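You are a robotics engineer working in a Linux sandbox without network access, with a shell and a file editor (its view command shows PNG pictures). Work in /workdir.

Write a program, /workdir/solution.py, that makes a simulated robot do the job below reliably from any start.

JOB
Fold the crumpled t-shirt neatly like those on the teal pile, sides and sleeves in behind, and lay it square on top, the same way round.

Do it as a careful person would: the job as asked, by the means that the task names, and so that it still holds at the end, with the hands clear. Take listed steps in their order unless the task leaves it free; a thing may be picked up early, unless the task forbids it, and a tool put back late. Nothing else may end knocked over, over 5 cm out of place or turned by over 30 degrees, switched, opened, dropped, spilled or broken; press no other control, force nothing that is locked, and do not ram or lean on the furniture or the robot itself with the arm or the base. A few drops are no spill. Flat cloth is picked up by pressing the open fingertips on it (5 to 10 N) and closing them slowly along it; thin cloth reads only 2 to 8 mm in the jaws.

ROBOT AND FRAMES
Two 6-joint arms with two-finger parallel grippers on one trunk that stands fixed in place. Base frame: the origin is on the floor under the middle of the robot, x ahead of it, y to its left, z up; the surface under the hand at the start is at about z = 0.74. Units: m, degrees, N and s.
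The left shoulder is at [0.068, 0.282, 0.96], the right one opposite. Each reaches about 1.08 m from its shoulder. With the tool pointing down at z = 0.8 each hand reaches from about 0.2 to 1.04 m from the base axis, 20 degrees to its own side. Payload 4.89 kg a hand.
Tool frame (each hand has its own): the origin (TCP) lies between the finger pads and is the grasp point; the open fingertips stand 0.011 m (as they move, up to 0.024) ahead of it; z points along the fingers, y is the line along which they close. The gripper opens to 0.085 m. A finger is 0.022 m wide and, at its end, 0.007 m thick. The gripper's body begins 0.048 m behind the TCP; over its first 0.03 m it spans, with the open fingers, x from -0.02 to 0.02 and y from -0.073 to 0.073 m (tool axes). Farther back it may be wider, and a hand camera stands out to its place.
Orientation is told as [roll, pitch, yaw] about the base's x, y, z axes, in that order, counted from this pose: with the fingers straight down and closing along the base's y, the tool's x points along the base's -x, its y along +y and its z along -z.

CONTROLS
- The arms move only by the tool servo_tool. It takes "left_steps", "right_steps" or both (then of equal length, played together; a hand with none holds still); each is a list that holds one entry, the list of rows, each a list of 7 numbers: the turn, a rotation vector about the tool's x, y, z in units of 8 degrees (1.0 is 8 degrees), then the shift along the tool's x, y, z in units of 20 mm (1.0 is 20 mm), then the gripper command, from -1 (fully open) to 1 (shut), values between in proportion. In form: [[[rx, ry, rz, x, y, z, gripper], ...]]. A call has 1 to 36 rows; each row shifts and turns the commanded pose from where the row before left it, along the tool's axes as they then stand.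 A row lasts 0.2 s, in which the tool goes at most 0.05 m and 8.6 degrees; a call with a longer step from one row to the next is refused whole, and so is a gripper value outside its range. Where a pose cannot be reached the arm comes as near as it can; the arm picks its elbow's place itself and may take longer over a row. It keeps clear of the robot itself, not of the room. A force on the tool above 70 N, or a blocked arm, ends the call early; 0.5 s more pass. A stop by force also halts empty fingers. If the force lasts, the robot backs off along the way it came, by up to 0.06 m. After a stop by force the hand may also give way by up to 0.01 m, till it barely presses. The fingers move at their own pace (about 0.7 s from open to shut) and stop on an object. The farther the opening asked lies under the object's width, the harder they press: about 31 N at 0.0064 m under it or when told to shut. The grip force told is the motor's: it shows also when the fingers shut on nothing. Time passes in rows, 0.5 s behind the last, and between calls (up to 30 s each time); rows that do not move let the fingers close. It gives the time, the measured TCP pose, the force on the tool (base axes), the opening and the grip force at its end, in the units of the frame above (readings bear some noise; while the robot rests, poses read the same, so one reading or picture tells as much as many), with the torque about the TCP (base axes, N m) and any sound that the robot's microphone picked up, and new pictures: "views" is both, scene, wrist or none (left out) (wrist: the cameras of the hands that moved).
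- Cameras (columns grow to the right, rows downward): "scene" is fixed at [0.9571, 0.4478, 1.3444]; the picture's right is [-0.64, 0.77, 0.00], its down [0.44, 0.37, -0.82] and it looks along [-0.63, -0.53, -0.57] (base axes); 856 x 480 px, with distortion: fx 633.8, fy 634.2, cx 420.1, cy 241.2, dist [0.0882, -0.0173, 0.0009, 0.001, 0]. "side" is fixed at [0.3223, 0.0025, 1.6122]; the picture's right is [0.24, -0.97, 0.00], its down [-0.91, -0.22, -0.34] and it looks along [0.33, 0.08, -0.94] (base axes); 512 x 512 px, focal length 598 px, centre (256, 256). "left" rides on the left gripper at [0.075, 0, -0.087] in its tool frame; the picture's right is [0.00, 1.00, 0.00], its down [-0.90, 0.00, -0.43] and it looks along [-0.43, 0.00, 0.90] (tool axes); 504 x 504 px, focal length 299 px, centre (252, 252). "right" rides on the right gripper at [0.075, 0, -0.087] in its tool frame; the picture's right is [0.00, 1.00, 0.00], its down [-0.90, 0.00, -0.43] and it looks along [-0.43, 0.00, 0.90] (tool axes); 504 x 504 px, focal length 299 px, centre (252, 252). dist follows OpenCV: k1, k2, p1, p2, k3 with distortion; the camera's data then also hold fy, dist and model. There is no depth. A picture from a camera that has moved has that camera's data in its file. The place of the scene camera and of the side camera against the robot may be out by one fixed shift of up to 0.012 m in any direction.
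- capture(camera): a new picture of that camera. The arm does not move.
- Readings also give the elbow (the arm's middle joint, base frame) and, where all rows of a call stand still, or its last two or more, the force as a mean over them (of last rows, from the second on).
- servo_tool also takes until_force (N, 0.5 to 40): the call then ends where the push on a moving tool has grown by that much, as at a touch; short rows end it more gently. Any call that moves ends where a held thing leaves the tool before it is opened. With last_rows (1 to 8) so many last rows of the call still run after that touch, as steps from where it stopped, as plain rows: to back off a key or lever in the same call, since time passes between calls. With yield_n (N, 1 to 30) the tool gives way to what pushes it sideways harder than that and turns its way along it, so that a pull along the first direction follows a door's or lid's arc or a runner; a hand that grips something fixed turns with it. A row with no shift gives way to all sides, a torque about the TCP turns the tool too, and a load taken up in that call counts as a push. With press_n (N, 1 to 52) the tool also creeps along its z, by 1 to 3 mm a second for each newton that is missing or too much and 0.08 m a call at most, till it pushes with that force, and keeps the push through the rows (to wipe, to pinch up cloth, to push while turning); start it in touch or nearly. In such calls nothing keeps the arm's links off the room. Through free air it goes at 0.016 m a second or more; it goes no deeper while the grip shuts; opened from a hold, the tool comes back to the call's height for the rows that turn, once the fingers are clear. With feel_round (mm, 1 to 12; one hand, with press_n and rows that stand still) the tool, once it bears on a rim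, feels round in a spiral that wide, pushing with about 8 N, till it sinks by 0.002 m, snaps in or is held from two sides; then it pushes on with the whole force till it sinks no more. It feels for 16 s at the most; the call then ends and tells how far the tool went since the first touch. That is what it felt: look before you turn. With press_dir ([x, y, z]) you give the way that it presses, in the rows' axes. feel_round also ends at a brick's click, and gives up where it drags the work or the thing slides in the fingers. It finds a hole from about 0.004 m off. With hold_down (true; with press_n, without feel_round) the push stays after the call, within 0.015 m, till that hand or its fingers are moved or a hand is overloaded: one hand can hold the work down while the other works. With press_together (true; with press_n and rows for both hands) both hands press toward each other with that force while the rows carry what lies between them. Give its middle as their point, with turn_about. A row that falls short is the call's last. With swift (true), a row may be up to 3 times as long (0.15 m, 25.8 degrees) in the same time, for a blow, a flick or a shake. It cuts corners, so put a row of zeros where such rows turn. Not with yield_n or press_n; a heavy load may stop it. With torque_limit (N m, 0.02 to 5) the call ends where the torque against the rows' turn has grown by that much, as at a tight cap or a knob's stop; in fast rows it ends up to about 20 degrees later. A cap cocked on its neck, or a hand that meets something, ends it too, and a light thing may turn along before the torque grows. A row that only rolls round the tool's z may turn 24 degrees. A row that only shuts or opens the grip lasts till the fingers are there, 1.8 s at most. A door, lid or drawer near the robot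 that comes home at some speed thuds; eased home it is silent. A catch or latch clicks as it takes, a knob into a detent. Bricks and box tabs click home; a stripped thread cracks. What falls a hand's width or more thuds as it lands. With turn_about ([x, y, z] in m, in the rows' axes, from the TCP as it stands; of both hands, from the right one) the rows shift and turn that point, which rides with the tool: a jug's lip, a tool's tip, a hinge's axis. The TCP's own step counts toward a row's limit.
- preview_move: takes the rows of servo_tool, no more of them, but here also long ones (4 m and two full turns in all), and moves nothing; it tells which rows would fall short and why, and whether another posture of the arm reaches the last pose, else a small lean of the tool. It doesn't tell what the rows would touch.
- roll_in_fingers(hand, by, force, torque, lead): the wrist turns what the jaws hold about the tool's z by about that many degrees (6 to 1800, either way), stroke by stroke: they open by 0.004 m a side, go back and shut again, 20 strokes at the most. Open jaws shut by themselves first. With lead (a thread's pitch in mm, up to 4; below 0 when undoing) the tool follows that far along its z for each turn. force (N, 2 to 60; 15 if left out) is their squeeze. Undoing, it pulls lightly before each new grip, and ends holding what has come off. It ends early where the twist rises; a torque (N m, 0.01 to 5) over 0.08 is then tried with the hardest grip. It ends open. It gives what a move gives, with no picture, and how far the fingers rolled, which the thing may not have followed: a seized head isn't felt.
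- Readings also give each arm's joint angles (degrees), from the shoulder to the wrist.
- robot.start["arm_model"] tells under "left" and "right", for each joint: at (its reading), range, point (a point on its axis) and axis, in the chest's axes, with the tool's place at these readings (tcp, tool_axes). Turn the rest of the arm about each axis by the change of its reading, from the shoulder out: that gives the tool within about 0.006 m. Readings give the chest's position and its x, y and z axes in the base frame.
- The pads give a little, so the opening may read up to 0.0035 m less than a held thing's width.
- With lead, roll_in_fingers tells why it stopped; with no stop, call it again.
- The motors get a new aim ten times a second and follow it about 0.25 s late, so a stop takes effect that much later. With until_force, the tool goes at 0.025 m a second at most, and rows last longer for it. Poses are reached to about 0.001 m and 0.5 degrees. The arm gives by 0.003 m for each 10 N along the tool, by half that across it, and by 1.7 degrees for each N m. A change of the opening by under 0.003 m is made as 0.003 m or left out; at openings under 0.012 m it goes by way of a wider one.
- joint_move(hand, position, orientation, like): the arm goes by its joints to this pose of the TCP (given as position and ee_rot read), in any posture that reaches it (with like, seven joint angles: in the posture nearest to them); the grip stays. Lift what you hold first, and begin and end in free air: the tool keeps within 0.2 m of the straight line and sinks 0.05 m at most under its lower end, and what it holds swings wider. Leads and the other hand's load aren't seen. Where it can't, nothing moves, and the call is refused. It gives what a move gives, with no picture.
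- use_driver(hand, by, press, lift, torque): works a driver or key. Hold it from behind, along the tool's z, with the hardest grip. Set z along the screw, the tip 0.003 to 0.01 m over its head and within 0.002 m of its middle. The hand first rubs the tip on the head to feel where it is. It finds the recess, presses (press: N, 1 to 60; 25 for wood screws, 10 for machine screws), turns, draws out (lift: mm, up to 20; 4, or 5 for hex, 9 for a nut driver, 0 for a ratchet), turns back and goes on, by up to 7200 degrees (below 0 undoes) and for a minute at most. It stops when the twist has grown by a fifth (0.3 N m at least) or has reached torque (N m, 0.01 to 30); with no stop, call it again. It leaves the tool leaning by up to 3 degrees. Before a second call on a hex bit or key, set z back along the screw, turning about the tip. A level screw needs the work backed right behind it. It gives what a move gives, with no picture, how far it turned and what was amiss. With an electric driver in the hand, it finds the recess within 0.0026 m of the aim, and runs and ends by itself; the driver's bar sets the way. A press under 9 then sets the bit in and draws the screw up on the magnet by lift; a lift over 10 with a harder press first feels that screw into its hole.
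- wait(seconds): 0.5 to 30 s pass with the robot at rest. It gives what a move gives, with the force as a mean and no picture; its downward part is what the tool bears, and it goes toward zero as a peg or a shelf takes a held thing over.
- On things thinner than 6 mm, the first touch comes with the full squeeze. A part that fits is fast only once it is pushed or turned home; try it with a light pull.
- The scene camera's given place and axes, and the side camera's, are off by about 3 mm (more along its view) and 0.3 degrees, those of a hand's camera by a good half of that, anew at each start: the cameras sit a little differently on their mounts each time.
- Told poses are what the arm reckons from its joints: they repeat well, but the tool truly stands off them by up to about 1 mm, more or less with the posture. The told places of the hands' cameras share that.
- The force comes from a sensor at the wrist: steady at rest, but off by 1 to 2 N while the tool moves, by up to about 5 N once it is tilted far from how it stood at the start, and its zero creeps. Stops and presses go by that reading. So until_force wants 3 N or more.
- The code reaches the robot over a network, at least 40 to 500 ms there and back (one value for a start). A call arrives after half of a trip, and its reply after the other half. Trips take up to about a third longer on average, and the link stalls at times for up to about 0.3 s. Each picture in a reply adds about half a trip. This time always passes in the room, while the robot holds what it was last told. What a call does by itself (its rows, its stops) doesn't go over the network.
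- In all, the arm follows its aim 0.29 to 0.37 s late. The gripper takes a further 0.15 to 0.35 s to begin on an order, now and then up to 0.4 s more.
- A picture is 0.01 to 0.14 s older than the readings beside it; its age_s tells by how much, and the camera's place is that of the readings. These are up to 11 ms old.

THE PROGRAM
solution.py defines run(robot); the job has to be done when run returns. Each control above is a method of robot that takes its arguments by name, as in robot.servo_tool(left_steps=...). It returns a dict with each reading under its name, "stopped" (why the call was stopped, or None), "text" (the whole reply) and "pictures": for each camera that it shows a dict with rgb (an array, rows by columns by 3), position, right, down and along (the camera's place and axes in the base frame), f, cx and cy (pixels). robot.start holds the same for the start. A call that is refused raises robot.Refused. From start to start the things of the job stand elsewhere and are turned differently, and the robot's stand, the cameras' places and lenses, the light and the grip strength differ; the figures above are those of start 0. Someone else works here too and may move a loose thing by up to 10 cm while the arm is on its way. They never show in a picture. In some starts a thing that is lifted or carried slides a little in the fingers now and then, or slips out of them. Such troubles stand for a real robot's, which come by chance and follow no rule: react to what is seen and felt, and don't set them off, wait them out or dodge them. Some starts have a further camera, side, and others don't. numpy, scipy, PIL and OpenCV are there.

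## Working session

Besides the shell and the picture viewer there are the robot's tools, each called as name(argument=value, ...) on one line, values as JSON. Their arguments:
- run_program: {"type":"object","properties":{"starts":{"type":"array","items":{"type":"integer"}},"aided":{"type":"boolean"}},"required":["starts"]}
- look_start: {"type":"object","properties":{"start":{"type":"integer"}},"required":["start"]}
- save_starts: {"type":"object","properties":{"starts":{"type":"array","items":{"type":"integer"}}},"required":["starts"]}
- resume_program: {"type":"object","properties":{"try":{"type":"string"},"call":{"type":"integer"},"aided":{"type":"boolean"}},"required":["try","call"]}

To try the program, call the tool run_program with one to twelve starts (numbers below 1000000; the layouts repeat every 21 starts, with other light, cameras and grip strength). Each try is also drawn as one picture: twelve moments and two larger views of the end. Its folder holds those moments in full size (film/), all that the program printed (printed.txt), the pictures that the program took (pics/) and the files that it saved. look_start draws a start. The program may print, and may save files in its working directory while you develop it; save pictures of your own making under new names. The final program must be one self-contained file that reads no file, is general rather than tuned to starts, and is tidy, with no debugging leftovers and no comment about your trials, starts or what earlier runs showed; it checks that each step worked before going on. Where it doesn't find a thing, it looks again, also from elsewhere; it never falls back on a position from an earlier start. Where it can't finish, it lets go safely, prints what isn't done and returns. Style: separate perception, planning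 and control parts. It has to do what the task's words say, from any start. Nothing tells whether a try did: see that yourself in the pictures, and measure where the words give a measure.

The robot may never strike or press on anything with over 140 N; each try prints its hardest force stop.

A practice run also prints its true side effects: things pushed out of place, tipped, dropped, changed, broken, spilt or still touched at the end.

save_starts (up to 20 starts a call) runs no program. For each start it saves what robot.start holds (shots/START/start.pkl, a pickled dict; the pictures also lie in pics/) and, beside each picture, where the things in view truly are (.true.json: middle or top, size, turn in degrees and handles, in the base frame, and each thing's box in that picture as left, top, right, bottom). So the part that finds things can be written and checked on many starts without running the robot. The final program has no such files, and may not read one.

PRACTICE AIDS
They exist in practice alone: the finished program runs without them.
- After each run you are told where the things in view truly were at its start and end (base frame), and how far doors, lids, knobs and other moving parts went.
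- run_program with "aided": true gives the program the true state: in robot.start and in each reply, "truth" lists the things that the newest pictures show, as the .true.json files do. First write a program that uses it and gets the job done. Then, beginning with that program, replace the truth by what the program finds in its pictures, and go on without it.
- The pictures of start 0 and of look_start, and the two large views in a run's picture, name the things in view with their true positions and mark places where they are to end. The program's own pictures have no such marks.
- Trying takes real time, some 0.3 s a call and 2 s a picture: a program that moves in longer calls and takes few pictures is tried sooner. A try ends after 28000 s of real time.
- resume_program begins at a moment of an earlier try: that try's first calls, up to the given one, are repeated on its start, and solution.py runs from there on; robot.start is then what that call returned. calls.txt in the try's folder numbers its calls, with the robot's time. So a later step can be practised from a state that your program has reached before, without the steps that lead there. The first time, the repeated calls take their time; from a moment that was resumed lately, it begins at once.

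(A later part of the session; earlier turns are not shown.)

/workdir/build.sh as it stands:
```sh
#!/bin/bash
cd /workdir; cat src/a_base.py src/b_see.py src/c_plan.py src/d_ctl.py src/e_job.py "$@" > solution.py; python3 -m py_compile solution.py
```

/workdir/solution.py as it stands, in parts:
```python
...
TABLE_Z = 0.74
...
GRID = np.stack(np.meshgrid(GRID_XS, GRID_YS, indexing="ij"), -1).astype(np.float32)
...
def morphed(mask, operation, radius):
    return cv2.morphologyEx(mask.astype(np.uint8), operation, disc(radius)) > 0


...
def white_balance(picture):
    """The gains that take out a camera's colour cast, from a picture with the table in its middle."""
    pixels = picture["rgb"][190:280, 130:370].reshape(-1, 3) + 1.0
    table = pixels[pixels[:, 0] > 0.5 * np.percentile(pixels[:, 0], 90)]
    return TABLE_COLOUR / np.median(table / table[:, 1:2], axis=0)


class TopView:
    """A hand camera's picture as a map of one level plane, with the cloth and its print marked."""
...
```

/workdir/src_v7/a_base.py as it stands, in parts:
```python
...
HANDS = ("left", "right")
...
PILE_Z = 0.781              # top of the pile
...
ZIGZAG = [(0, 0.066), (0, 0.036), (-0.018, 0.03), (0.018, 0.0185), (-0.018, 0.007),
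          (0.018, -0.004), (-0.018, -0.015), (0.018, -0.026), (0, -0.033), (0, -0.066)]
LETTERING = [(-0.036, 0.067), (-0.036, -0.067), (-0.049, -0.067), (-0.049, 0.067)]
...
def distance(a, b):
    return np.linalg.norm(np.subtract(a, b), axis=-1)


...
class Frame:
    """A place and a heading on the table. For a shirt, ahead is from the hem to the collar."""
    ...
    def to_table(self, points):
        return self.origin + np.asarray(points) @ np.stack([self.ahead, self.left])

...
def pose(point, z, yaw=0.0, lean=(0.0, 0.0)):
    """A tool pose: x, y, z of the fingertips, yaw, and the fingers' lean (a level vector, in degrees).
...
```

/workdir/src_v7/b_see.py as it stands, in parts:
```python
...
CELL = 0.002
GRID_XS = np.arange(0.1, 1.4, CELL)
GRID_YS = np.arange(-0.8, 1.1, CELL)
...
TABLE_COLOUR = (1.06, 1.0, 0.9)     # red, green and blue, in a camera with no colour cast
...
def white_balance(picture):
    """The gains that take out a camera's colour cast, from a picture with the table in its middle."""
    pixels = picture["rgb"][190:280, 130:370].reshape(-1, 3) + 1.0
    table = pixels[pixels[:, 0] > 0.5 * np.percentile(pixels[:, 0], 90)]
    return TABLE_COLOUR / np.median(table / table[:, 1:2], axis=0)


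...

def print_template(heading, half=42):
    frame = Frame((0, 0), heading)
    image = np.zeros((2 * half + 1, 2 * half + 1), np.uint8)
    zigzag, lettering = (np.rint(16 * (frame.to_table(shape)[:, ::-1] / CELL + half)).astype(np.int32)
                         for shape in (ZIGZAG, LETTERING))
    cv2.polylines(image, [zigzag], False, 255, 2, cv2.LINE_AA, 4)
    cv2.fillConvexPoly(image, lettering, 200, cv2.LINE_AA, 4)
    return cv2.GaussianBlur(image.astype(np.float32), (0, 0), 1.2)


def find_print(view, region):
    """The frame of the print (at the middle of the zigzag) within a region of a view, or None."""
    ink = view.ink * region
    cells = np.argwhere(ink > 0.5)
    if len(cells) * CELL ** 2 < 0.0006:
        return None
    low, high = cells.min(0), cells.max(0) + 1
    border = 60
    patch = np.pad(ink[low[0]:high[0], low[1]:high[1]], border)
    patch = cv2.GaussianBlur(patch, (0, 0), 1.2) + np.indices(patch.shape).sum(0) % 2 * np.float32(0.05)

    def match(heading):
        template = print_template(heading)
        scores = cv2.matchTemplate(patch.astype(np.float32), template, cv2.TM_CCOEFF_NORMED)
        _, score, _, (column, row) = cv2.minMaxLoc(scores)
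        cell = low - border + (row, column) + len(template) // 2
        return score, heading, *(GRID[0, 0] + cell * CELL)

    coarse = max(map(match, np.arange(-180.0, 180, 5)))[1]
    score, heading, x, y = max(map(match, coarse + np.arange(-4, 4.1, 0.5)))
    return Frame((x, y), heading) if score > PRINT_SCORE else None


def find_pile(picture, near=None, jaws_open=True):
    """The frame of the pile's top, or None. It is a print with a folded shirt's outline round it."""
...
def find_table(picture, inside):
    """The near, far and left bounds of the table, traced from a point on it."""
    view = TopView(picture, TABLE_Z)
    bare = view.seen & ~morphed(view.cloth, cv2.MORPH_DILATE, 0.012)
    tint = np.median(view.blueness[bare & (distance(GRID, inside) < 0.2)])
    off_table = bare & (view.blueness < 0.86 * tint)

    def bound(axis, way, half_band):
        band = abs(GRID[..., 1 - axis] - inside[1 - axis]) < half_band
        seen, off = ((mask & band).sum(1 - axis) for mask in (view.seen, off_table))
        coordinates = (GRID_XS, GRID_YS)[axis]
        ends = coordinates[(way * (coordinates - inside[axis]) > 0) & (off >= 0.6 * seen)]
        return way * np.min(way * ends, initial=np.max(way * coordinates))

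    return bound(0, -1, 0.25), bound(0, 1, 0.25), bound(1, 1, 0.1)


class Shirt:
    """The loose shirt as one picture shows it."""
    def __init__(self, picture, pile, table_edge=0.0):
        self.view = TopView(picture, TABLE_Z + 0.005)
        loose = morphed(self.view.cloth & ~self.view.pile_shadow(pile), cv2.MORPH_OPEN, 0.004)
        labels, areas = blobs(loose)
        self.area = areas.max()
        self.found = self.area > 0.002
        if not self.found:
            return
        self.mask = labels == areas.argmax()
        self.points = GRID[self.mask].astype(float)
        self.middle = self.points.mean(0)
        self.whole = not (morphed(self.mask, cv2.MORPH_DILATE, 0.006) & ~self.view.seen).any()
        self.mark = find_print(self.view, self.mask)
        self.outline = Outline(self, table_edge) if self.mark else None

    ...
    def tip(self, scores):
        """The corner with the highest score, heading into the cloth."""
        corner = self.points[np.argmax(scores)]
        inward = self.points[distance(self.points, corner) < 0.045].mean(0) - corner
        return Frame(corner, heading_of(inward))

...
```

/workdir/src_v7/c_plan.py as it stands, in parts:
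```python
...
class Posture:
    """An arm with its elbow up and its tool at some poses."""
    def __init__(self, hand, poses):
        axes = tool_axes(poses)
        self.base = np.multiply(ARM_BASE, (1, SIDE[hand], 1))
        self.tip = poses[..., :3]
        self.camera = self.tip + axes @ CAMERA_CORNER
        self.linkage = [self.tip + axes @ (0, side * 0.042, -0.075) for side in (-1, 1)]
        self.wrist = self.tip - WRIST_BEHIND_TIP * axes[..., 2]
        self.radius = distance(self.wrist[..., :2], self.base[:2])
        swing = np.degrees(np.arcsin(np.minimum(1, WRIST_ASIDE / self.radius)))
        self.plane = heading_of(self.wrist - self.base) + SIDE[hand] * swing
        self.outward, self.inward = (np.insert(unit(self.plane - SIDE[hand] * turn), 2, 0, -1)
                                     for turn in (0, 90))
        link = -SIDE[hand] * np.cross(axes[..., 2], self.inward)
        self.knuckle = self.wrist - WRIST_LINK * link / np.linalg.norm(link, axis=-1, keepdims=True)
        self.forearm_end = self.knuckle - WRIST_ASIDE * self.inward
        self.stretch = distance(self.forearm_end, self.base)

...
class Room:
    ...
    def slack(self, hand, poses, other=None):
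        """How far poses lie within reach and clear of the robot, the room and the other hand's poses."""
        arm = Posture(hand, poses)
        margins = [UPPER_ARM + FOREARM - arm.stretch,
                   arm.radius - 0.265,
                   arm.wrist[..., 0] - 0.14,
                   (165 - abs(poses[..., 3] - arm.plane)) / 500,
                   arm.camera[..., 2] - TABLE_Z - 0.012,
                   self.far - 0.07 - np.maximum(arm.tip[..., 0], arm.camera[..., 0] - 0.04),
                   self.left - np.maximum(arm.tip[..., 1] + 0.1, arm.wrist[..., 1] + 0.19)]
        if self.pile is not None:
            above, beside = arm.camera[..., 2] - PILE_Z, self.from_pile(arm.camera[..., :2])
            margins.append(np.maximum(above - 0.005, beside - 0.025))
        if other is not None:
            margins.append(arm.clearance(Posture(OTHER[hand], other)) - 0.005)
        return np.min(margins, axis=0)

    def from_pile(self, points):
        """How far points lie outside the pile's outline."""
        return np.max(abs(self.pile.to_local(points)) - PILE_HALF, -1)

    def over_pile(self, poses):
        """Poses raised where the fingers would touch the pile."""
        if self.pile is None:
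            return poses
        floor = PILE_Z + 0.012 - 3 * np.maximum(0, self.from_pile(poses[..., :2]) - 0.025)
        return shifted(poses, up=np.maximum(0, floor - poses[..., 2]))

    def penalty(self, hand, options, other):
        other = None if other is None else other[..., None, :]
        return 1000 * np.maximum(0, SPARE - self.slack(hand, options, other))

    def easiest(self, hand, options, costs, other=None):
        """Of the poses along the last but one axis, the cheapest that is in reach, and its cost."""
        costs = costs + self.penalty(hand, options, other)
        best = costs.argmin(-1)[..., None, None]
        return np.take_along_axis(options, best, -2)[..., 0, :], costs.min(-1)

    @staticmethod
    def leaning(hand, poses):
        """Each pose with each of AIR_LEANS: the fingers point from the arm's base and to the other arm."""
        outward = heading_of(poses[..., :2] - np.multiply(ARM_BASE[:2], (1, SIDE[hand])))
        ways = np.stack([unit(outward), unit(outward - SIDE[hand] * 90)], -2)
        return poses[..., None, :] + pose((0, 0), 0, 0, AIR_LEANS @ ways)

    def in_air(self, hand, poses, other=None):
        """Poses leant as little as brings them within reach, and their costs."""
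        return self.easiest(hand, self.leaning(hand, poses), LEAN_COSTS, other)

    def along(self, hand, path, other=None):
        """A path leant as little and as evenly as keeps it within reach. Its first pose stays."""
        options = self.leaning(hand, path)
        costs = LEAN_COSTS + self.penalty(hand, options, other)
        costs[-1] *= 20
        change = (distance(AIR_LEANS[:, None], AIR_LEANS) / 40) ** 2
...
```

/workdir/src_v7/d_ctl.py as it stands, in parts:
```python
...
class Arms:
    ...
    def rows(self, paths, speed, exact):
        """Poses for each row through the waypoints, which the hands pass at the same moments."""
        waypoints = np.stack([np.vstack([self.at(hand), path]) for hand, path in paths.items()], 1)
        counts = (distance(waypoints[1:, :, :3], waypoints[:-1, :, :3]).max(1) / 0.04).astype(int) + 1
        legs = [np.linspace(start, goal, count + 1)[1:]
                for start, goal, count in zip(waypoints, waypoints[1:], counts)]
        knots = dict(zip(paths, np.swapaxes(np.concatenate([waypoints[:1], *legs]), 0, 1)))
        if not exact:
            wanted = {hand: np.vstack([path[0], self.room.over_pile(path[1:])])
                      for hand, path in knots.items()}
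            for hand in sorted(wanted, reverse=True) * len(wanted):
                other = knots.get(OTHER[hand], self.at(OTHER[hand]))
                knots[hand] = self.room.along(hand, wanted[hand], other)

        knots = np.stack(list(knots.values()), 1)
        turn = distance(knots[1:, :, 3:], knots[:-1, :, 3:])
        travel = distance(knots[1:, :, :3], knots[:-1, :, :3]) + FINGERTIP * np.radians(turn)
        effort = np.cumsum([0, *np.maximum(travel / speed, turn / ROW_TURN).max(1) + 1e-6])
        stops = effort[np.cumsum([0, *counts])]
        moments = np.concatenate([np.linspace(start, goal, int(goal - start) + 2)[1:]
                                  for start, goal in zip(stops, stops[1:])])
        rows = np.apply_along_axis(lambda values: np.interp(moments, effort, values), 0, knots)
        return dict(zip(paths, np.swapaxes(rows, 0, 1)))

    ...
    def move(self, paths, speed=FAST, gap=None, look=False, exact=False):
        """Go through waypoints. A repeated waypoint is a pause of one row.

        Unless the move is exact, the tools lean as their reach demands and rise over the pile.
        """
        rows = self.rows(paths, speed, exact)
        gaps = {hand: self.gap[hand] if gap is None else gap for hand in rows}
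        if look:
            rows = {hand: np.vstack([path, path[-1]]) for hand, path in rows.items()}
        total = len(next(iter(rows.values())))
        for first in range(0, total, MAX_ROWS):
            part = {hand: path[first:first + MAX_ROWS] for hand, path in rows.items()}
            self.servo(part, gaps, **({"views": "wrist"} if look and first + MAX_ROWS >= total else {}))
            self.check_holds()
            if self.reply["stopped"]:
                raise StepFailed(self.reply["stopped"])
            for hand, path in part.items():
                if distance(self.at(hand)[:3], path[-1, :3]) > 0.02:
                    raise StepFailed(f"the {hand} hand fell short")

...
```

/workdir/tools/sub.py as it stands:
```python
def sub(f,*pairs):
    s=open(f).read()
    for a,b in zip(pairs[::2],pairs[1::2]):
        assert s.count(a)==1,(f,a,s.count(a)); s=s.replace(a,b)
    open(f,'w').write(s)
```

View /workdir/view/a.jpg

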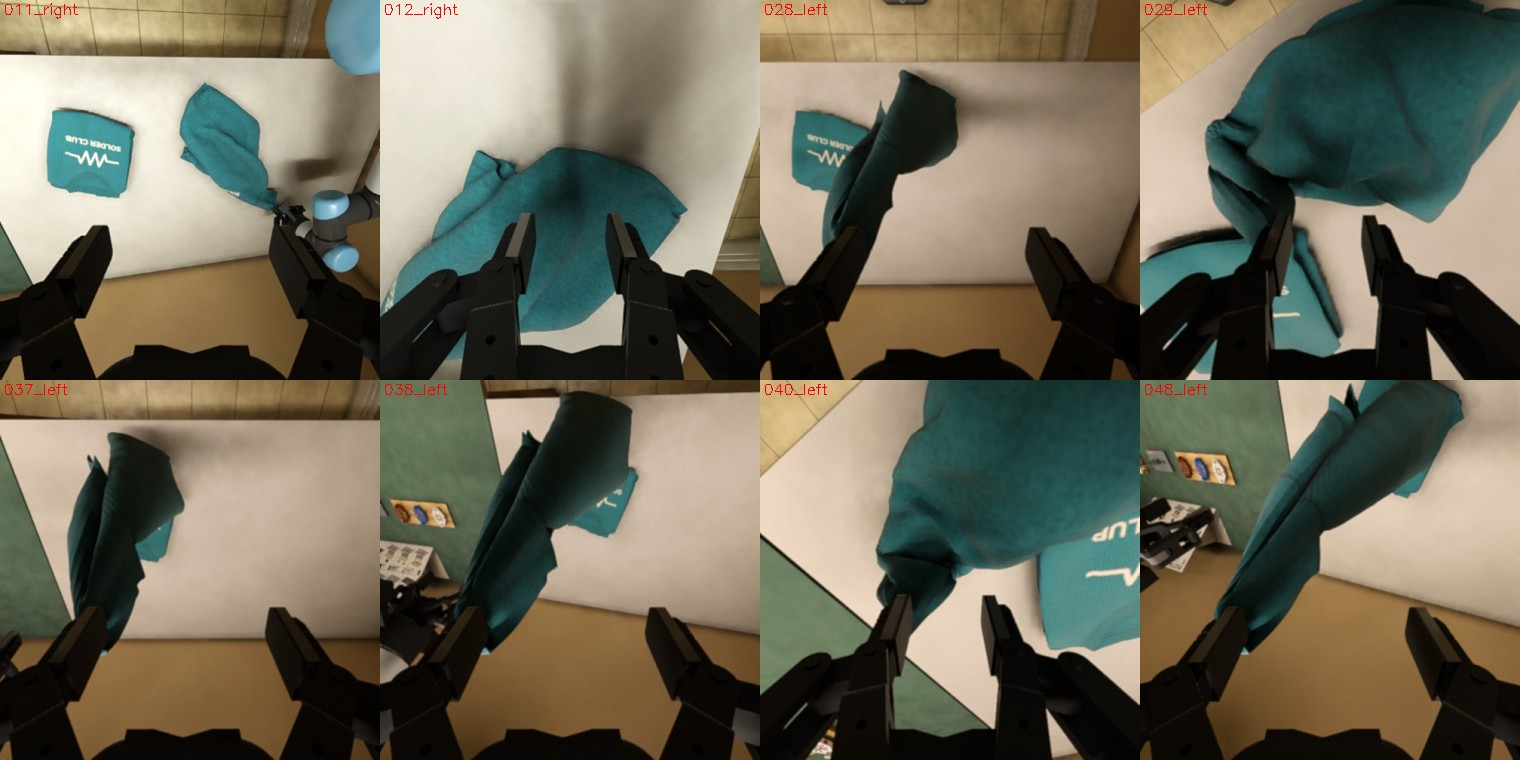

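View /workdir/view/b.jpg

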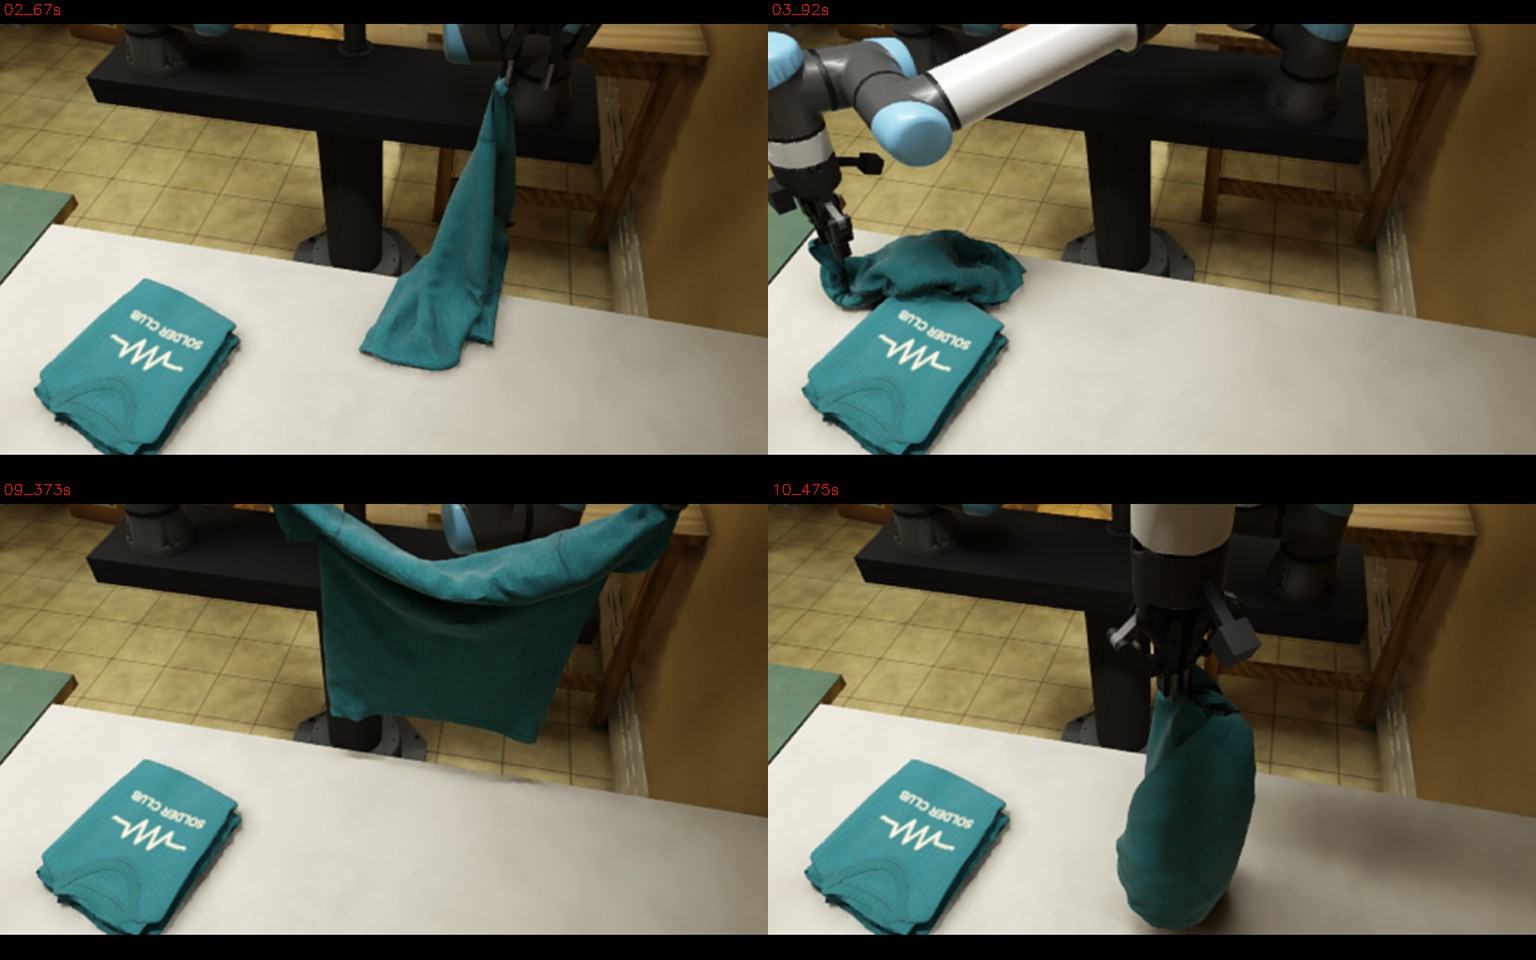

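```bash
cd /workdir; ./build.sh; cat > tools/t30.py <<'E'
import glob,json,re,sys
exec(open('solution.py').read())
def load(f):
    c=json.load(open(f[:-4]+'.json')); c={k:(np.array(v) if isinstance(v,list) else v) for k,v in c.items()}; c['rgb']=cv2.imread(f)[...,::-1].copy(); return c
if __name__=='__main__':
  for d in sorted(glob.glob('runs/*'),key=lambda d:(int(d.split('start')[1])%21,d)):
    try: T=open(d+'/printed.txt').read()
    except: continue
    if not T.startswith('[1] work/look/look/survey') and 'survey' not in T[:60]: continue
    m=re.search(r'ROOM (\S+) (\S+) (\S+)',T); 
    if not m: continue
    near,far,left=map(float,m.groups()); p=load(d+'/pics/001_left.png'); raw=p['rgb']
    if d.endswith('33_start53'): far,left=.942,.626
    sat=(raw[:280].max(2)>250).mean()
    g=white_balance(p); p['rgb']=raw*g; v=TopView(p,TABLE_Z); bare=v.seen&~morphed(v.cloth,cv2.MORPH_DILATE,0.012)
    X,Y=GRID[...,0],GRID[...,1]
    def med(m): m=m&bare; return np.median(v.blueness[m]) if m.sum()>20 else np.nan
    ym=(Y>left-.75)&(Y<left-.25); xm=(X>near+.05)&(X<near+.35)
    print(d[5:].ljust(12),int(d.split('start')[1])%21,m.groups(),'sat %.2f'%sat,g.round(2),'table %.2f'%med(xm&ym),'| near in %.2f out %.2f'%(med(ym&(X>near+.005)&(X<near+.025)),med(ym&(X<near-.008)&(X>near-.04))),'| far in %.2f out %.2f'%(med(ym&(X<far-.005)&(X>far-.025)),med(ym&(X>far+.01)&(X<far+.04))),'| left in %.2f out %.2f'%(med(xm&(Y<left-.005)&(Y>left-.025)),med(xm&(Y>left+.01)&(Y<left+.04))))
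E
python3 tools/t30.py 2>&1 | grep -v Warn
```

```text
014_start0   0 ('0.3740000000000002', '1.138000000000001', '0.6260000000000012') sat 0.00 [0.99 1.   1.04] table 0.94 | near in 0.93 out nan | far in 0.87 out 0.60 | left in 0.85 out 0.58
016_start0   0 ('0.3740000000000002', '1.140000000000001', '0.6260000000000012') sat 0.00 [0.99 1.   1.04] table 0.94 | near in 0.93 out nan | far in 0.87 out 0.60 | left in 0.85 out 0.58
031_start21  0 ('0.376', '1.150', '0.632') sat 0.00 [1.01 1.   0.99] table 0.93 | near in 0.93 out nan | far in 0.87 out 0.61 | left in 0.85 out 0.58
031_start22  1 ('0.536', '1.296', '0.878') sat 0.00 [1.01 1.   0.97] table 0.90 | near in 0.89 out 0.70 | far in 0.83 out 0.58 | left in 0.81 out 0.55
033_start43  1 ('0.528', '1.294', '0.878') sat 0.04 [1.05 1.   0.95] table 0.90 | near in 0.89 out 0.73 | far in 0.84 out 0.60 | left in 0.79 out 0.55
014_start2   2 ('0.3740000000000002', '1.044000000000001', '0.6260000000000012') sat 0.00 [1.12 1.   0.99] table 0.95 | near in 0.96 out nan | far in 0.88 out 0.61 | left in 0.86 out 0.60
016_start2   2 ('0.3740000000000002', '1.042000000000001', '0.6260000000000012') sat 0.00 [1.12 1.   0.99] table 0.95 | near in 0.96 out nan | far in 0.88 out 0.61 | left in 0.86 out 0.60
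017_start2   2 ('0.376', '1.042', '0.626') sat 0.00 [1.12 1.   0.99] table 0.95 | near in 0.96 out nan | far in 0.88 out 0.61 | left in 0.86 out 0.60
026_start2   2 ('0.372', '1.044', '0.626') sat 0.00 [1.12 1.   0.99] table 0.95 | near in 0.96 out nan | far in 0.87 out 0.61 | left in 0.86 out 0.60
027_start2   2 ('0.374', '1.042', '0.626') sat 0.00 [1.12 1.   0.99] table 0.95 | near in 0.96 out nan | far in 0.88 out 0.61 | left in 0.86 out 0.60
029_start2   2 ('0.376', '1.042', '0.626') sat 0.00 [1.12 1.   0.99] table 0.95 | near in 0.96 out nan | far in 0.88 out 0.61 | left in 0.86 out 0.60
031_start23  2 ('0.374', '1.040', '0.632') sat 0.01 [1.03 1.   1.  ] table 0.94 | near in 0.95 out nan | far in 0.87 out 0.62 | left in 0.86 out 0.60
031_start24  3 ('0.432', '1.198', '0.830') sat 0.00 [1. 1. 1.] table 0.92 | near in 0.92 out 0.70 | far in 0.86 out 0.60 | left in 0.80 out 0.56
017_start4   4 ('0.530', '1.296', '0.930') sat 0.00 [0.98 1.   1.01] table 0.90 | near in 0.88 out 0.68 | far in 0.83 out 0.58 | left in 0.80 out 0.53
029_start4   4 ('0.530', '1.296', '0.928') sat 0.00 [0.98 1.   1.01] table 0.90 | near in 0.88 out 0.68 | far in 0.83 out 0.58 | left in 0.80 out 0.53
031_start25  4 ('0.532', '1.292', '0.926') sat 0.00 [1.04 1.   1.  ] table 0.90 | near in 0.89 out 0.70 | far in 0.83 out 0.59 | left in 0.82 out 0.55
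033_start46  4 ('0.532', '1.288', '0.930') sat 0.00 [1.   1.   1.01] table 0.89 | near in 0.89 out 0.68 | far in 0.83 out 0.57 | left in 0.81 out 0.54
027_start5   5 ('0.376', '1.096', '0.586') sat 0.07 [1.   1.   1.03] table 0.95 | near in 0.95 out nan | far in 0.86 out 0.61 | left in 0.85 out 0.61
033_start47  5 ('0.372', '1.100', '0.584') sat 0.00 [1.01 1.   0.97] table 0.94 | near in 0.94 out nan | far in 0.87 out 0.61 | left in 0.86 out 0.61
014_start6   6 ('0.4840000000000003', '1.248000000000001', '0.9520000000000015') sat 0.00 [1.05 1.   0.96] table 0.89 | near in 0.87 out 0.67 | far in 0.83 out 0.59 | left in 0.81 out nan
016_start6   6 ('0.4840000000000003', '1.248000000000001', '0.9540000000000015') sat 0.00 [1.05 1.   0.96] table 0.89 | near in 0.87 out 0.68 | far in 0.83 out 0.59 | left in 0.81 out nan
017_start6   6 ('0.484', '1.248', '0.960') sat 0.00 [1.05 1.   0.96] table 0.89 | near in 0.87 out 0.68 | far in 0.83 out 0.59 | left in 0.81 out nan
026_start6   6 ('0.484', '1.248', '0.952') sat 0.00 [1.05 1.   0.96] table 0.89 | near in 0.87 out 0.68 | far in 0.83 out 0.59 | left in 0.81 out nan
031_start27  6 ('0.484', '1.244', '0.954') sat 0.00 [1.05 1.   0.97] table 0.89 | near in 0.87 out 0.68 | far in 0.83 out 0.59 | left in 0.81 out nan
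014_start7   7 ('0.4320000000000003', '1.192000000000001', '0.5800000000000012') sat 0.00 [0.96 1.   1.06] table 0.94 | near in 0.95 out 0.75 | far in 0.86 out 0.59 | left in 0.86 out 0.59
016_start7   7 ('0.4340000000000003', '1.192000000000001', '0.5800000000000012') sat 0.00 [0.96 1.   1.06] table 0.94 | near in 0.95 out 0.75 | far in 0.86 out 0.59 | left in 0.85 out 0.59
027_start7   7 ('0.432', '1.192', '0.580') sat 0.00 [0.96 1.   1.07] table 0.94 | near in 0.95 out 0.75 | far in 0.86 out 0.59 | left in 0.86 out 0.59
029_start7   7 ('0.434', '1.192', '0.580') sat 0.00 [0.96 1.   1.06] table 0.94 | near in 0.95 out 0.75 | far in 0.86 out 0.59 | left in 0.85 out 0.59
033_start49  7 ('0.430', '1.192', '0.576') sat 0.00 [1.02 1.   1.05] table 0.94 | near in 0.94 out 0.80 | far in 0.86 out 0.59 | left in 0.84 out 0.58
014_start8   8 ('0.5800000000000004', '1.3420000000000012', '0.7800000000000014') sat 0.00 [0.99 1.   0.98] table 0.91 | near in 0.90 out 0.73 | far in 0.84 out 0.58 | left in 0.83 out 0.56
016_start8   8 ('0.5800000000000004', '1.3420000000000012', '0.7800000000000014') sat 0.00 [0.99 1.   0.98] table 0.91 | near in 0.90 out 0.73 | far in 0.84 out 0.58 | left in 0.83 out 0.56
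017_start8   8 ('0.580', '1.342', '0.780') sat 0.00 [0.99 1.   0.98] table 0.91 | near in 0.90 out 0.74 | far in 0.84 out 0.58 | left in 0.83 out 0.56
026_start8   8 ('0.580', '1.342', '0.780') sat 0.00 [0.99 1.   0.98] table 0.91 | near in 0.90 out 0.73 | far in 0.84 out 0.58 | left in 0.83 out 0.56
033_start50  8 ('0.578', '1.336', '0.778') sat 0.03 [1.01 1.   0.99] table 0.91 | near in 0.92 out 0.74 | far in 0.83 out 0.59 | left in 0.81 out 0.56
027_start9   9 ('0.370', '1.042', '0.726') sat 0.00 [0.97 1.   0.98] table 0.93 | near in 0.93 out nan | far in 0.87 out 0.61 | left in 0.84 out 0.57
033_start51  9 ('0.374', '1.046', '0.714') sat 0.00 [1.01 1.   1.03] table 0.94 | near in 0.95 out nan | far in 0.85 out 0.59 | left in 0.82 out 0.55
029_start10  10 ('0.434', '1.196', '0.708') sat 0.00 [1.02 1.   1.04] table 0.93 | near in 0.94 out 0.76 | far in 0.84 out 0.58 | left in 0.80 out 0.78
031_start31  10 ('0.434', '1.196', '0.746') sat 0.00 [1.05 1.   0.97] table 0.92 | near in 0.93 out 0.76 | far in 0.86 out 0.60 | left in 0.80 out 0.76
014_start11  11 ('0.3740000000000002', '0.9420000000000007', '0.6260000000000012') sat 0.00 [0.95 1.   1.08] table 0.96 | near in 0.97 out nan | far in 0.89 out 0.62 | left in 0.87 out 0.60
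016_start11  11 ('0.3740000000000002', '0.9420000000000007', '0.6260000000000012') sat 0.00 [0.95 1.   1.08] table 0.96 | near in 0.97 out nan | far in 0.89 out 0.62 | left in 0.87 out 0.60
027_start11  11 ('0.374', '0.942', '0.626') sat 0.00 [0.95 1.   1.08] table 0.96 | near in 0.97 out nan | far in 0.89 out 0.62 | left in 0.87 out 0.60
033_start53  11 ('0.372', '0.884', '0.470') sat 0.42 [0.91 1.   1.09] table 1.03 | near in 1.01 out nan | far in 0.90 out 0.64 | left in 0.88 out 0.65
031_start33  12 ('0.484', '1.246', '0.878') sat 0.00 [1.04 1.   0.99] table 0.90 | near in 0.90 out 0.70 | far in 0.84 out 0.59 | left in 0.80 out 0.54
017_start13  13 ('0.430', '1.196', '0.880') sat 0.00 [0.99 1.   0.99] table 0.90 | near in 0.92 out 0.71 | far in 0.85 out 0.60 | left in 0.80 out 0.53
026_start13  13 ('0.430', '1.196', '0.880') sat 0.00 [0.99 1.   0.99] table 0.90 | near in 0.91 out 0.71 | far in 0.85 out 0.60 | left in 0.80 out 0.53
033_start55  13 ('0.430', '1.192', '0.872') sat 0.00 [1.   1.   1.07] table 0.91 | near in 0.92 out 0.69 | far in 0.83 out 0.57 | left in 0.79 out 0.53
029_start14  14 ('0.530', '1.292', '0.816') sat 0.00 [0.98 1.   1.02] table 0.90 | near in 0.90 out 0.74 | far in 0.83 out 0.58 | left in 0.79 out 0.54
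033_start56  14 ('0.532', '1.296', '0.824') sat 0.00 [0.95 1.   1.04] table 0.90 | near in 0.90 out 0.73 | far in 0.84 out 0.57 | left in 0.80 out 0.52
027_start15  15 ('0.376', '0.992', '0.576') sat 0.01 [0.95 1.   1.  ] table 0.94 | near in 0.95 out nan | far in 0.88 out 0.63 | left in 0.87 out 0.62
033_start57  15 ('0.376', '0.994', '0.576') sat 0.00 [0.96 1.   1.04] table 0.96 | near in 0.97 out nan | far in 0.88 out 0.62 | left in 0.86 out 0.61
031_start37  16 ('0.476', '1.236', '0.880') sat 0.00 [1.   1.   0.99] table 0.90 | near in 0.90 out 0.72 | far in 0.85 out 0.60 | left in 0.80 out 0.54
017_start17  17 ('0.530', '1.294', '0.932') sat 0.00 [1.05 1.   0.96] table 0.89 | near in 0.89 out 0.70 | far in 0.84 out 0.60 | left in 0.82 out 0.55
026_start17  17 ('0.530', '1.292', '0.932') sat 0.00 [1.05 1.   0.96] table 0.89 | near in 0.89 out 0.70 | far in 0.84 out 0.60 | left in 0.82 out 0.54
031_start38  17 ('0.526', '1.290', '0.928') sat 0.00 [1.03 1.   0.94] table 0.89 | near in 0.88 out 0.71 | far in 0.85 out 0.62 | left in 0.82 out 0.56
031_start39  18 ('0.372', '1.094', '0.580') sat 0.00 [0.97 1.   1.02] table 0.95 | near in 0.95 out nan | far in 0.87 out 0.61 | left in 0.86 out 0.61
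029_start19  19 ('0.374', '1.146', '0.630') sat 0.00 [0.86 1.   1.14] table 0.95 | near in 0.94 out nan | far in 0.87 out 0.58 | left in 0.85 out 0.56
031_start40  19 ('0.374', '1.144', '0.628') sat 0.00 [1.04 1.   1.03] table 0.94 | near in 0.93 out nan | far in 0.85 out 0.59 | left in 0.84 out 0.58
033_start61  19 ('0.374', '1.144', '0.596') sat 0.00 [0.97 1.   1.11] table 0.96 | near in 0.95 out nan | far in 0.85 out 0.58 | left in 0.83 out 0.82
026_start20  20 ('0.382', '1.142', '0.756') sat 0.00 [1. 1. 1.] table 0.94 | near in 0.93 out nan | far in 0.87 out 0.61 | left in 0.81 out 0.80
033_start62  20 ('0.382', '1.144', '0.766') sat 0.21 [0.98 1.   1.04] table 0.94 | near in 0.94 out nan | far in 0.85 out 0.60 | left in 0.81 out 0.80
```

```bash
cd /workdir; cat > /tmp/e.py <<'E'
import sys; sys.path.insert(0,'tools')
from sub import sub
sub('src/b_see.py',
'''    table = pixels[pixels[:, 0] > 0.5 * np.percentile(pixels[:, 0], 90)]
    return TABLE_COLOUR / np.median(table / table[:, 1:2], axis=0)
''','''    table = pixels[(pixels[:, 0] > 0.5 * np.percentile(pixels[:, 0], 90)) & (pixels.max(1) < 250)]
    return TABLE_COLOUR / np.median(table / table[:, 1:2], axis=0) if len(table) > 500 else np.ones(3)
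''',
'''    """The near, far and left bounds of the table, traced from a point on it."""
''','''    """The near, far and left bounds of the table, from a point on it. Floor and walls are yellower."""
''',
'''    tint = np.median(view.blueness[bare & (distance(GRID, inside) < 0.2)])
    off_table = bare & (view.blueness < 0.86 * tint)

    def bound(axis, way, half_band):
        band = abs(GRID[..., 1 - axis] - inside[1 - axis]) < half_band
        seen, off = ((mask & band).sum(1 - axis) for mask in (view.seen, off_table))
        coordinates = (GRID_XS, GRID_YS)[axis]
        ends = coordinates[(way * (coordinates - inside[axis]) > 0) & (off >= 0.6 * seen)]
''','''
    def bound(axis, way, half_band):
        inward = way * round(0.016 / CELL)
        compared = bare & np.roll(bare, inward, axis)
        edge = compared & (view.blueness < 0.91 * np.roll(view.blueness, inward, axis))
        band = abs(GRID[..., 1 - axis] - inside[1 - axis]) < half_band
        seen, pairs, steps = ((mask & band).sum(1 - axis) for mask in (view.seen, compared, edge))
        coordinates = (GRID_XS, GRID_YS)[axis]
        outward = way * (coordinates - inside[axis]) > 0
        ends = coordinates[outward & ((seen == 0) | (steps > 0.5 * pairs + 5))]
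''',
'''def print_template(heading, half=42):
    frame = Frame((0, 0), heading)
    image = np.zeros((2 * half + 1, 2 * half + 1), np.uint8)
    zigzag, lettering = (np.rint(16 * (frame.to_table(shape)[:, ::-1] / CELL + half)).astype(np.int32)
                         for shape in (ZIGZAG, LETTERING))
    cv2.polylines(image, [zigzag], False, 255, 2, cv2.LINE_AA, 4)
    cv2.fillConvexPoly(image, lettering, 200, cv2.LINE_AA, 4)
    return cv2.GaussianBlur(image.astype(np.float32), (0, 0), 1.2)


def find_print(view, region):
    """The frame of the print (at the middle of the zigzag) within a region of a view, or None."""
''','''def print_template(heading, half=42):
    """A picture of the print at a heading, and the part of that picture above the lettering."""
    frame = Frame((0, 0), heading)
    image = np.zeros((2 * half + 1, 2 * half + 1), np.uint8)
    zigzag, lettering = (np.rint(16 * (frame.to_table(shape)[:, ::-1] / CELL + half)).astype(np.int32)
                         for shape in (ZIGZAG, LETTERING))
    cv2.polylines(image, [zigzag], False, 255, 2, cv2.LINE_AA, 4)
    cv2.fillConvexPoly(image, lettering, 200, cv2.LINE_AA, 4)
    aheads = np.moveaxis(np.indices(image.shape) - half, 0, -1) @ frame.ahead * CELL
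    return cv2.GaussianBlur(image.astype(np.float32), (0, 0), 1.2), (aheads > -0.024).astype(np.float32)


def find_print(view, region, lettered=True):
    """The frame of the print (at the middle of the zigzag) within a region of a view, or None.

    The zigzag alone looks much the same upside down, so it is sought only upright.
    """
''',
'''        template = print_template(heading)
        scores = cv2.matchTemplate(patch.astype(np.float32), template, cv2.TM_CCOEFF_NORMED)
''','''        template, upper_part = print_template(heading)
        scores = cv2.matchTemplate(patch.astype(np.float32), template, cv2.TM_CCOEFF_NORMED,
                                   mask=None if lettered else upper_part)
''',
'''    coarse = max(map(match, np.arange(-180.0, 180, 5)))[1]
''','''    widest = 180.0 if lettered else 30.0
    coarse = max(map(match, np.arange(-widest, widest, 5)))[1]
''',
'''        self.mark = find_print(self.view, self.mask)
''','''        self.mark = find_print(self.view, self.mask) or find_print(self.view, self.mask, lettered=False)
''',
'''    if len(cells) * CELL ** 2 < 0.0006:
''','''    if len(cells) * CELL ** 2 < 0.0004:
''')
sub('src/c_plan.py',
'''                   self.far - 0.07 - np.maximum(arm.tip[..., 0], arm.camera[..., 0] - 0.04),
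''','''                   self.far - 0.07 - np.maximum(arm.tip[..., 0], arm.wrist[..., 0]),
                   self.far - 0.03 - arm.camera[..., 0],
''',
'''            above, beside = arm.camera[..., 2] - PILE_Z, self.from_pile(arm.camera[..., :2])
            margins.append(np.maximum(above - 0.005, beside - 0.025))
''','''            for part, below, around in ((arm.camera, 0.005, 0.025), (arm.palm, 0.045, 0.045)):
                above, beside = part[..., 2] - PILE_Z, self.from_pile(part[..., :2])
                margins.append(np.maximum(above - below, beside - around))
''',
'''        self.linkage = [''','''        self.palm = self.tip - 0.1 * axes[..., 2]
        self.linkage = [''',
'''    def penalty(self, hand, options, other):
''','''    @staticmethod
    def within_roll(hand, poses):
        """Poses turned back where the wrist could not roll as far."""
        plane = Posture(hand, poses).plane
        yaw = np.clip(poses[..., 3], plane - 150, plane + 150)
        return pose(poses[..., :2], poses[..., 2], yaw, poses[..., 4:])

    def penalty(self, hand, options, other):
''')
sub('src/d_ctl.py',
'''np.vstack([path[0], self.room.over_pile(path[1:])])''','''np.vstack([path[0], self.room.within_roll(hand, self.room.over_pile(path[1:]))])''',
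'''the tools lean as their reach demands and rise over the pile.''','''the tools lean and turn as their reach demands and rise over the pile.''')
E
python3 /tmp/e.py; ./build.sh; cat > tools/t31.py <<'E'
exec(open('tools/t30.py').read().split("if __name__")[0])
seen=set()
for d in sorted(glob.glob('runs/*'),key=lambda d:(int(d.split('start')[1])%21,d)):
    try: T=open(d+'/printed.txt').read()
    except: continue
    k=int(d.split('start')[1])
    m=re.search(r'ROOM (\S+) (\S+) (\S+)',T)
    if 'survey' not in T[:60] or not m or k in seen: continue
    seen.add(k); out=[]
    for gain in (1,1.6,0.5):
        P={}
        for h in HANDS:
            p=load(d+f'/pics/001_{h}.png'); p['rgb']=np.clip(p['rgb']*float(gain),0,255).astype(np.uint8); p['rgb']=p['rgb']*white_balance(p); P[h]=p
        pile=find_pile(P['right']) or find_pile(P['left'])
        if pile is None: out.append('NO PILE'); continue
        s=max((Shirt(p,pile) for p in P.values()),key=lambda s:s.area)
        out.append('%.3f %.3f %.3f'%find_table(P['left'],s.middle)+' a%.3f'%s.area+(' MARK' if s.mark else ''))
    print(str(k).ljust(3),str(k%21).ljust(3),'%.3f %.3f %.3f'%tuple(map(float,m.groups())),'|',' | '.join(out),flush=True)
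E
OMP_NUM_THREADS=1 timeout 560 python3 tools/t31.py
```

```text
0   0   0.374 1.138 0.626 | 0.384 1.140 0.626 a0.035 | 0.382 1.140 0.626 a0.034 | 0.384 1.140 0.626 a0.035
21  0   0.376 1.150 0.632 | 0.384 1.150 0.632 a0.034 | 0.384 1.150 0.632 a0.034 | 0.384 1.150 0.632 a0.034
22  1   0.536 1.296 0.878 | 0.538 1.296 0.878 a0.034 | 0.538 1.296 0.878 a0.034 | 0.538 1.296 0.878 a0.034
43  1   0.528 1.294 0.878 | 0.532 1.294 0.880 a0.034 | 0.372 1.294 0.880 a0.019 | 0.532 1.294 0.880 a0.034
2   2   0.374 1.044 0.626 | 0.374 1.044 0.626 a0.035 | 0.374 1.044 0.626 a0.035 | 0.374 1.044 0.626 a0.035
23  2   0.374 1.040 0.632 | 0.374 1.042 0.632 a0.035 | 0.374 1.042 0.632 a0.034 | 0.374 1.042 0.632 a0.035
24  3   0.432 1.198 0.830 | 0.432 1.198 0.830 a0.035 | 0.434 1.198 0.830 a0.035 | 0.432 1.198 0.832 a0.035
4   4   0.530 1.296 0.930 | 0.534 1.296 0.930 a0.035 | 0.532 1.296 0.930 a0.034 | 0.534 1.296 0.930 a0.035
25  4   0.532 1.292 0.926 | 0.534 1.292 0.928 a0.035 | 0.536 1.292 0.928 a0.035 | 0.534 1.292 0.928 a0.035
46  4   0.532 1.288 0.930 | 0.532 1.290 0.930 a0.034 | 0.534 1.290 0.930 a0.034 | 0.532 1.290 0.930 a0.034
5   5   0.376 1.096 0.586 | 0.376 1.098 0.586 a0.034 | 0.374 1.070 0.586 a0.033 | 0.376 1.098 0.586 a0.034
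47  5   0.372 1.100 0.584 | 0.372 1.100 0.586 a0.035 | 0.372 1.100 0.586 a0.034 | 0.372 1.100 0.586 a0.035
6   6   0.484 1.248 0.952 | 0.486 1.248 0.952 a0.033 | 0.486 1.248 0.952 a0.033 | 0.486 1.248 0.952 a0.033
27  6   0.484 1.244 0.954 | 0.486 1.246 0.954 a0.033 | 0.486 1.246 0.954 a0.033 | 0.486 1.246 0.954 a0.033
7   7   0.432 1.192 0.580 | 0.434 1.192 0.582 a0.036 | 0.434 1.192 0.582 a0.036 | 0.434 1.192 0.582 a0.036
49  7   0.430 1.192 0.576 | 0.432 1.192 0.578 a0.036 | 0.432 1.192 0.578 a0.036 | 0.432 1.192 0.578 a0.036
8   8   0.580 1.342 0.780 | 0.582 1.342 0.780 a0.034 | 0.582 1.342 0.780 a0.034 | 0.582 1.342 0.780 a0.034
50  8   0.578 1.336 0.778 | 0.578 1.338 0.780 a0.035 | 0.578 1.338 0.780 a0.028 | 0.578 1.338 0.780 a0.035
9   9   0.370 1.042 0.726 | 0.370 1.042 0.728 a0.035 | 0.370 1.042 0.728 a0.034 | 0.370 1.042 0.728 a0.035
51  9   0.374 1.046 0.714 | 0.374 1.048 0.728 a0.035 | 0.374 1.048 0.728 a0.033 | 0.374 1.048 0.728 a0.035
10  10  0.434 1.196 0.708 | 0.434 1.198 0.782 a0.035 | 0.434 1.198 0.782 a0.034 | 0.434 1.198 0.782 a0.035
31  10  0.434 1.196 0.746 | 0.436 1.196 0.776 a0.035 | 0.436 1.196 0.776 a0.034 | 0.436 1.196 0.776 a0.035
11  11  0.374 0.942 0.626 | 0.374 0.944 0.628 a0.023 | 0.374 0.944 0.628 a0.023 | 0.374 0.944 0.628 a0.023
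53  11  0.372 0.884 0.470 | 0.372 0.946 0.630 a0.024 | 0.372 0.934 0.630 a0.020 | 0.372 0.946 0.630 a0.024
33  12  0.484 1.246 0.878 | 0.486 1.246 0.880 a0.034 | 0.486 1.246 0.880 a0.034 | 0.486 1.246 0.880 a0.034
13  13  0.430 1.196 0.880 | 0.432 1.196 0.882 a0.035 | 0.432 1.196 0.882 a0.035 | 0.432 1.196 0.882 a0.035
55  13  0.430 1.192 0.872 | 0.430 1.194 0.884 a0.034 | 0.432 1.194 0.884 a0.034 | 0.430 1.194 0.884 a0.034
14  14  0.530 1.292 0.816 | 0.534 1.294 0.830 a0.034 | 0.534 1.294 0.830 a0.033 | 0.534 1.294 0.830 a0.034
56  14  0.532 1.296 0.824 | 0.534 1.296 0.828 a0.034 | 0.536 1.296 0.828 a0.034 | 0.534 1.296 0.828 a0.034
15  15  0.376 0.992 0.576 | 0.376 0.994 0.578 a0.033 | 0.376 0.994 0.578 a0.033 | 0.376 0.994 0.578 a0.033
57  15  0.376 0.994 0.576 | 0.376 0.996 0.578 a0.033 | 0.376 0.996 0.578 a0.033 | 0.376 0.996 0.578 a0.033
37  16  0.476 1.236 0.880 | 0.478 1.236 0.882 a0.035 | 0.478 1.236 0.882 a0.035 | 0.478 1.236 0.882 a0.035
17  17  0.530 1.294 0.932 | 0.532 1.294 0.932 a0.034 | 0.532 1.292 0.932 a0.034 | 0.532 1.294 0.934 a0.034
38  17  0.526 1.290 0.928 | 0.530 1.290 0.930 a0.034 | 0.530 1.290 0.928 a0.032 | 0.530 1.290 0.930 a0.034
39  18  0.372 1.094 0.580 | 0.372 1.094 0.580 a0.036 | 0.372 1.094 0.580 a0.035 | 0.372 1.094 0.580 a0.036
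19  19  0.374 1.146 0.630 | 0.386 1.148 0.632 a0.035 | 0.386 1.148 0.632 a0.035 | 0.386 1.148 0.632 a0.035
40  19  0.374 1.144 0.628 | 0.386 1.146 0.630 a0.035 | 0.386 1.146 0.630 a0.035 | 0.386 1.146 0.630 a0.035
61  19  0.374 1.144 0.596 | 0.382 1.144 0.634 a0.036 | 0.382 1.144 0.634 a0.035 | 0.382 1.146 0.634 a0.036
20  20  0.382 1.142 0.756 | 0.382 1.142 0.826 a0.034 | NO PILE | 0.382 1.142 0.826 a0.034
62  20  0.382 1.144 0.766 | 0.382 1.144 0.830 a0.034 | NO PILE | 0.382 1.144 0.830 a0.034
```

save_starts(starts=[2000,2001,2002,2003,2004,2005,2006,2007,2008,2009,2010,2011,2012,2013,2014,2015,2016,2017,2018,2019])

```text
shots/2000: start.pkl, pics/000_scene.true.json, pics/000_right.true.json, pics/000_left.true.json, pics/000_side.true.json
shots/2001: start.pkl, pics/000_scene.true.json, pics/000_right.true.json, pics/000_left.true.json, pics/000_side.true.json
shots/2002: start.pkl, pics/000_scene.true.json, pics/000_right.true.json, pics/000_left.true.json, pics/000_side.true.json
shots/2003: start.pkl, pics/000_scene.true.json, pics/000_right.true.json, pics/000_left.true.json, pics/000_side.true.json
shots/2004: start.pkl, pics/000_scene.true.json, pics/000_right.true.json, pics/000_left.true.json, pics/000_side.true.json
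shots/2005: start.pkl, pics/000_scene.true.json, pics/000_right.true.json, pics/000_left.true.json, pics/000_side.true.json
shots/2006: start.pkl, pics/000_scene.true.json, pics/000_right.true.json, pics/000_left.true.json, pics/000_side.true.json
shots/2007: start.pkl, pics/000_scene.true.json, pics/000_right.true.json, pics/000_left.true.json, pics/000_side.true.json
shots/2008: start.pkl, pics/000_scene.true.json, pics/000_right.true.json, pics/000_left.true.json, pics/000_side.true.json
shots/2009: start.pkl, pics/000_scene.true.json, pics/000_right.true.json, pics/000_left.true.json, pics/000_side.true.json
shots/2010: start.pkl, pics/000_scene.true.json, pics/000_right.true.json, pics/000_left.true.json, pics/000_side.true.json
shots/2011: start.pkl, pics/000_scene.true.json, pics/000_right.true.json, pics/000_left.true.json, pics/000_side.true.json
shots/2012: start.pkl, pics/000_scene.true.json, pics/000_right.true.json, pics/000_left.true.json, pics/000_side.true.json
shots/2013: start.pkl, pics/000_scene.true.json, pics/000_right.true.json, pics/000_left.true.json, pics/000_side.true.json
shots/2014: start.pkl, pics/000_scene.true.json, pics/000_right.true.json, pics/000_left.true.json, pics/000_side.true.json
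shots/2015: start.pkl, pics/000_scene.true.json, pics/000_right.true.json, pics/000_left.true.json, pics/000_side.true.json
shots/2016: start.pkl, pics/000_scene.true.json, pics/000_right.true.json, pics/000_left.true.json, pics/000_side.true.json
shots/2017: start.pkl, pics/000_scene.true.json, pics/000_right.true.json, pics/000_left.true.json, pics/000_side.true.json
shots/2018: start.pkl, pics/000_scene.true.json, pics/000_right.true.json, pics/000_left.true.json, pics/000_side.true.json
shots/2019: start.pkl, pics/000_scene.true.json, pics/000_right.true.json, pics/000_left.true.json, pics/000_side.true.json
```

save_starts(starts=[3000,3001,3002,3003,3004,3005,3006,3007,3008,3009,3010,3011,3012,3013,3014,3015,3016,3017,3018,3019])

```text
shots/3000: start.pkl, pics/000_scene.true.json, pics/000_right.true.json, pics/000_left.true.json, pics/000_side.true.json
shots/3001: start.pkl, pics/000_scene.true.json, pics/000_right.true.json, pics/000_left.true.json, pics/000_side.true.json
shots/3002: start.pkl, pics/000_scene.true.json, pics/000_right.true.json, pics/000_left.true.json, pics/000_side.true.json
shots/3003: start.pkl, pics/000_scene.true.json, pics/000_right.true.json, pics/000_left.true.json, pics/000_side.true.json
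shots/3004: start.pkl, pics/000_scene.true.json, pics/000_right.true.json, pics/000_left.true.json, pics/000_side.true.json
shots/3005: start.pkl, pics/000_scene.true.json, pics/000_right.true.json, pics/000_left.true.json, pics/000_side.true.json
shots/3006: start.pkl, pics/000_scene.true.json, pics/000_right.true.json, pics/000_left.true.json, pics/000_side.true.json
shots/3007: start.pkl, pics/000_scene.true.json, pics/000_right.true.json, pics/000_left.true.json, pics/000_side.true.json
shots/3008: start.pkl, pics/000_scene.true.json, pics/000_right.true.json, pics/000_left.true.json, pics/000_side.true.json
shots/3009: start.pkl, pics/000_scene.true.json, pics/000_right.true.json, pics/000_left.true.json, pics/000_side.true.json
shots/3010: start.pkl, pics/000_scene.true.json, pics/000_right.true.json, pics/000_left.true.json, pics/000_side.true.json
shots/3011: start.pkl, pics/000_scene.true.json, pics/000_right.true.json, pics/000_left.true.json, pics/000_side.true.json
shots/3012: start.pkl, pics/000_scene.true.json, pics/000_right.true.json, pics/000_left.true.json, pics/000_side.true.json
shots/3013: start.pkl, pics/000_scene.true.json, pics/000_right.true.json, pics/000_left.true.json, pics/000_side.true.json
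shots/3014: start.pkl, pics/000_scene.true.json, pics/000_right.true.json, pics/000_left.true.json, pics/000_side.true.json
shots/3015: start.pkl, pics/000_scene.true.json, pics/000_right.true.json, pics/000_left.true.json, pics/000_side.true.json
shots/3016: start.pkl, pics/000_scene.true.json, pics/000_right.true.json, pics/000_left.true.json, pics/000_side.true.json
shots/3017: start.pkl, pics/000_scene.true.json, pics/000_right.true.json, pics/000_left.true.json, pics/000_side.true.json
shots/3018: start.pkl, pics/000_scene.true.json, pics/000_right.true.json, pics/000_left.true.json, pics/000_side.true.json
shots/3019: start.pkl, pics/000_scene.true.json, pics/000_right.true.json, pics/000_left.true.json, pics/000_side.true.json
```

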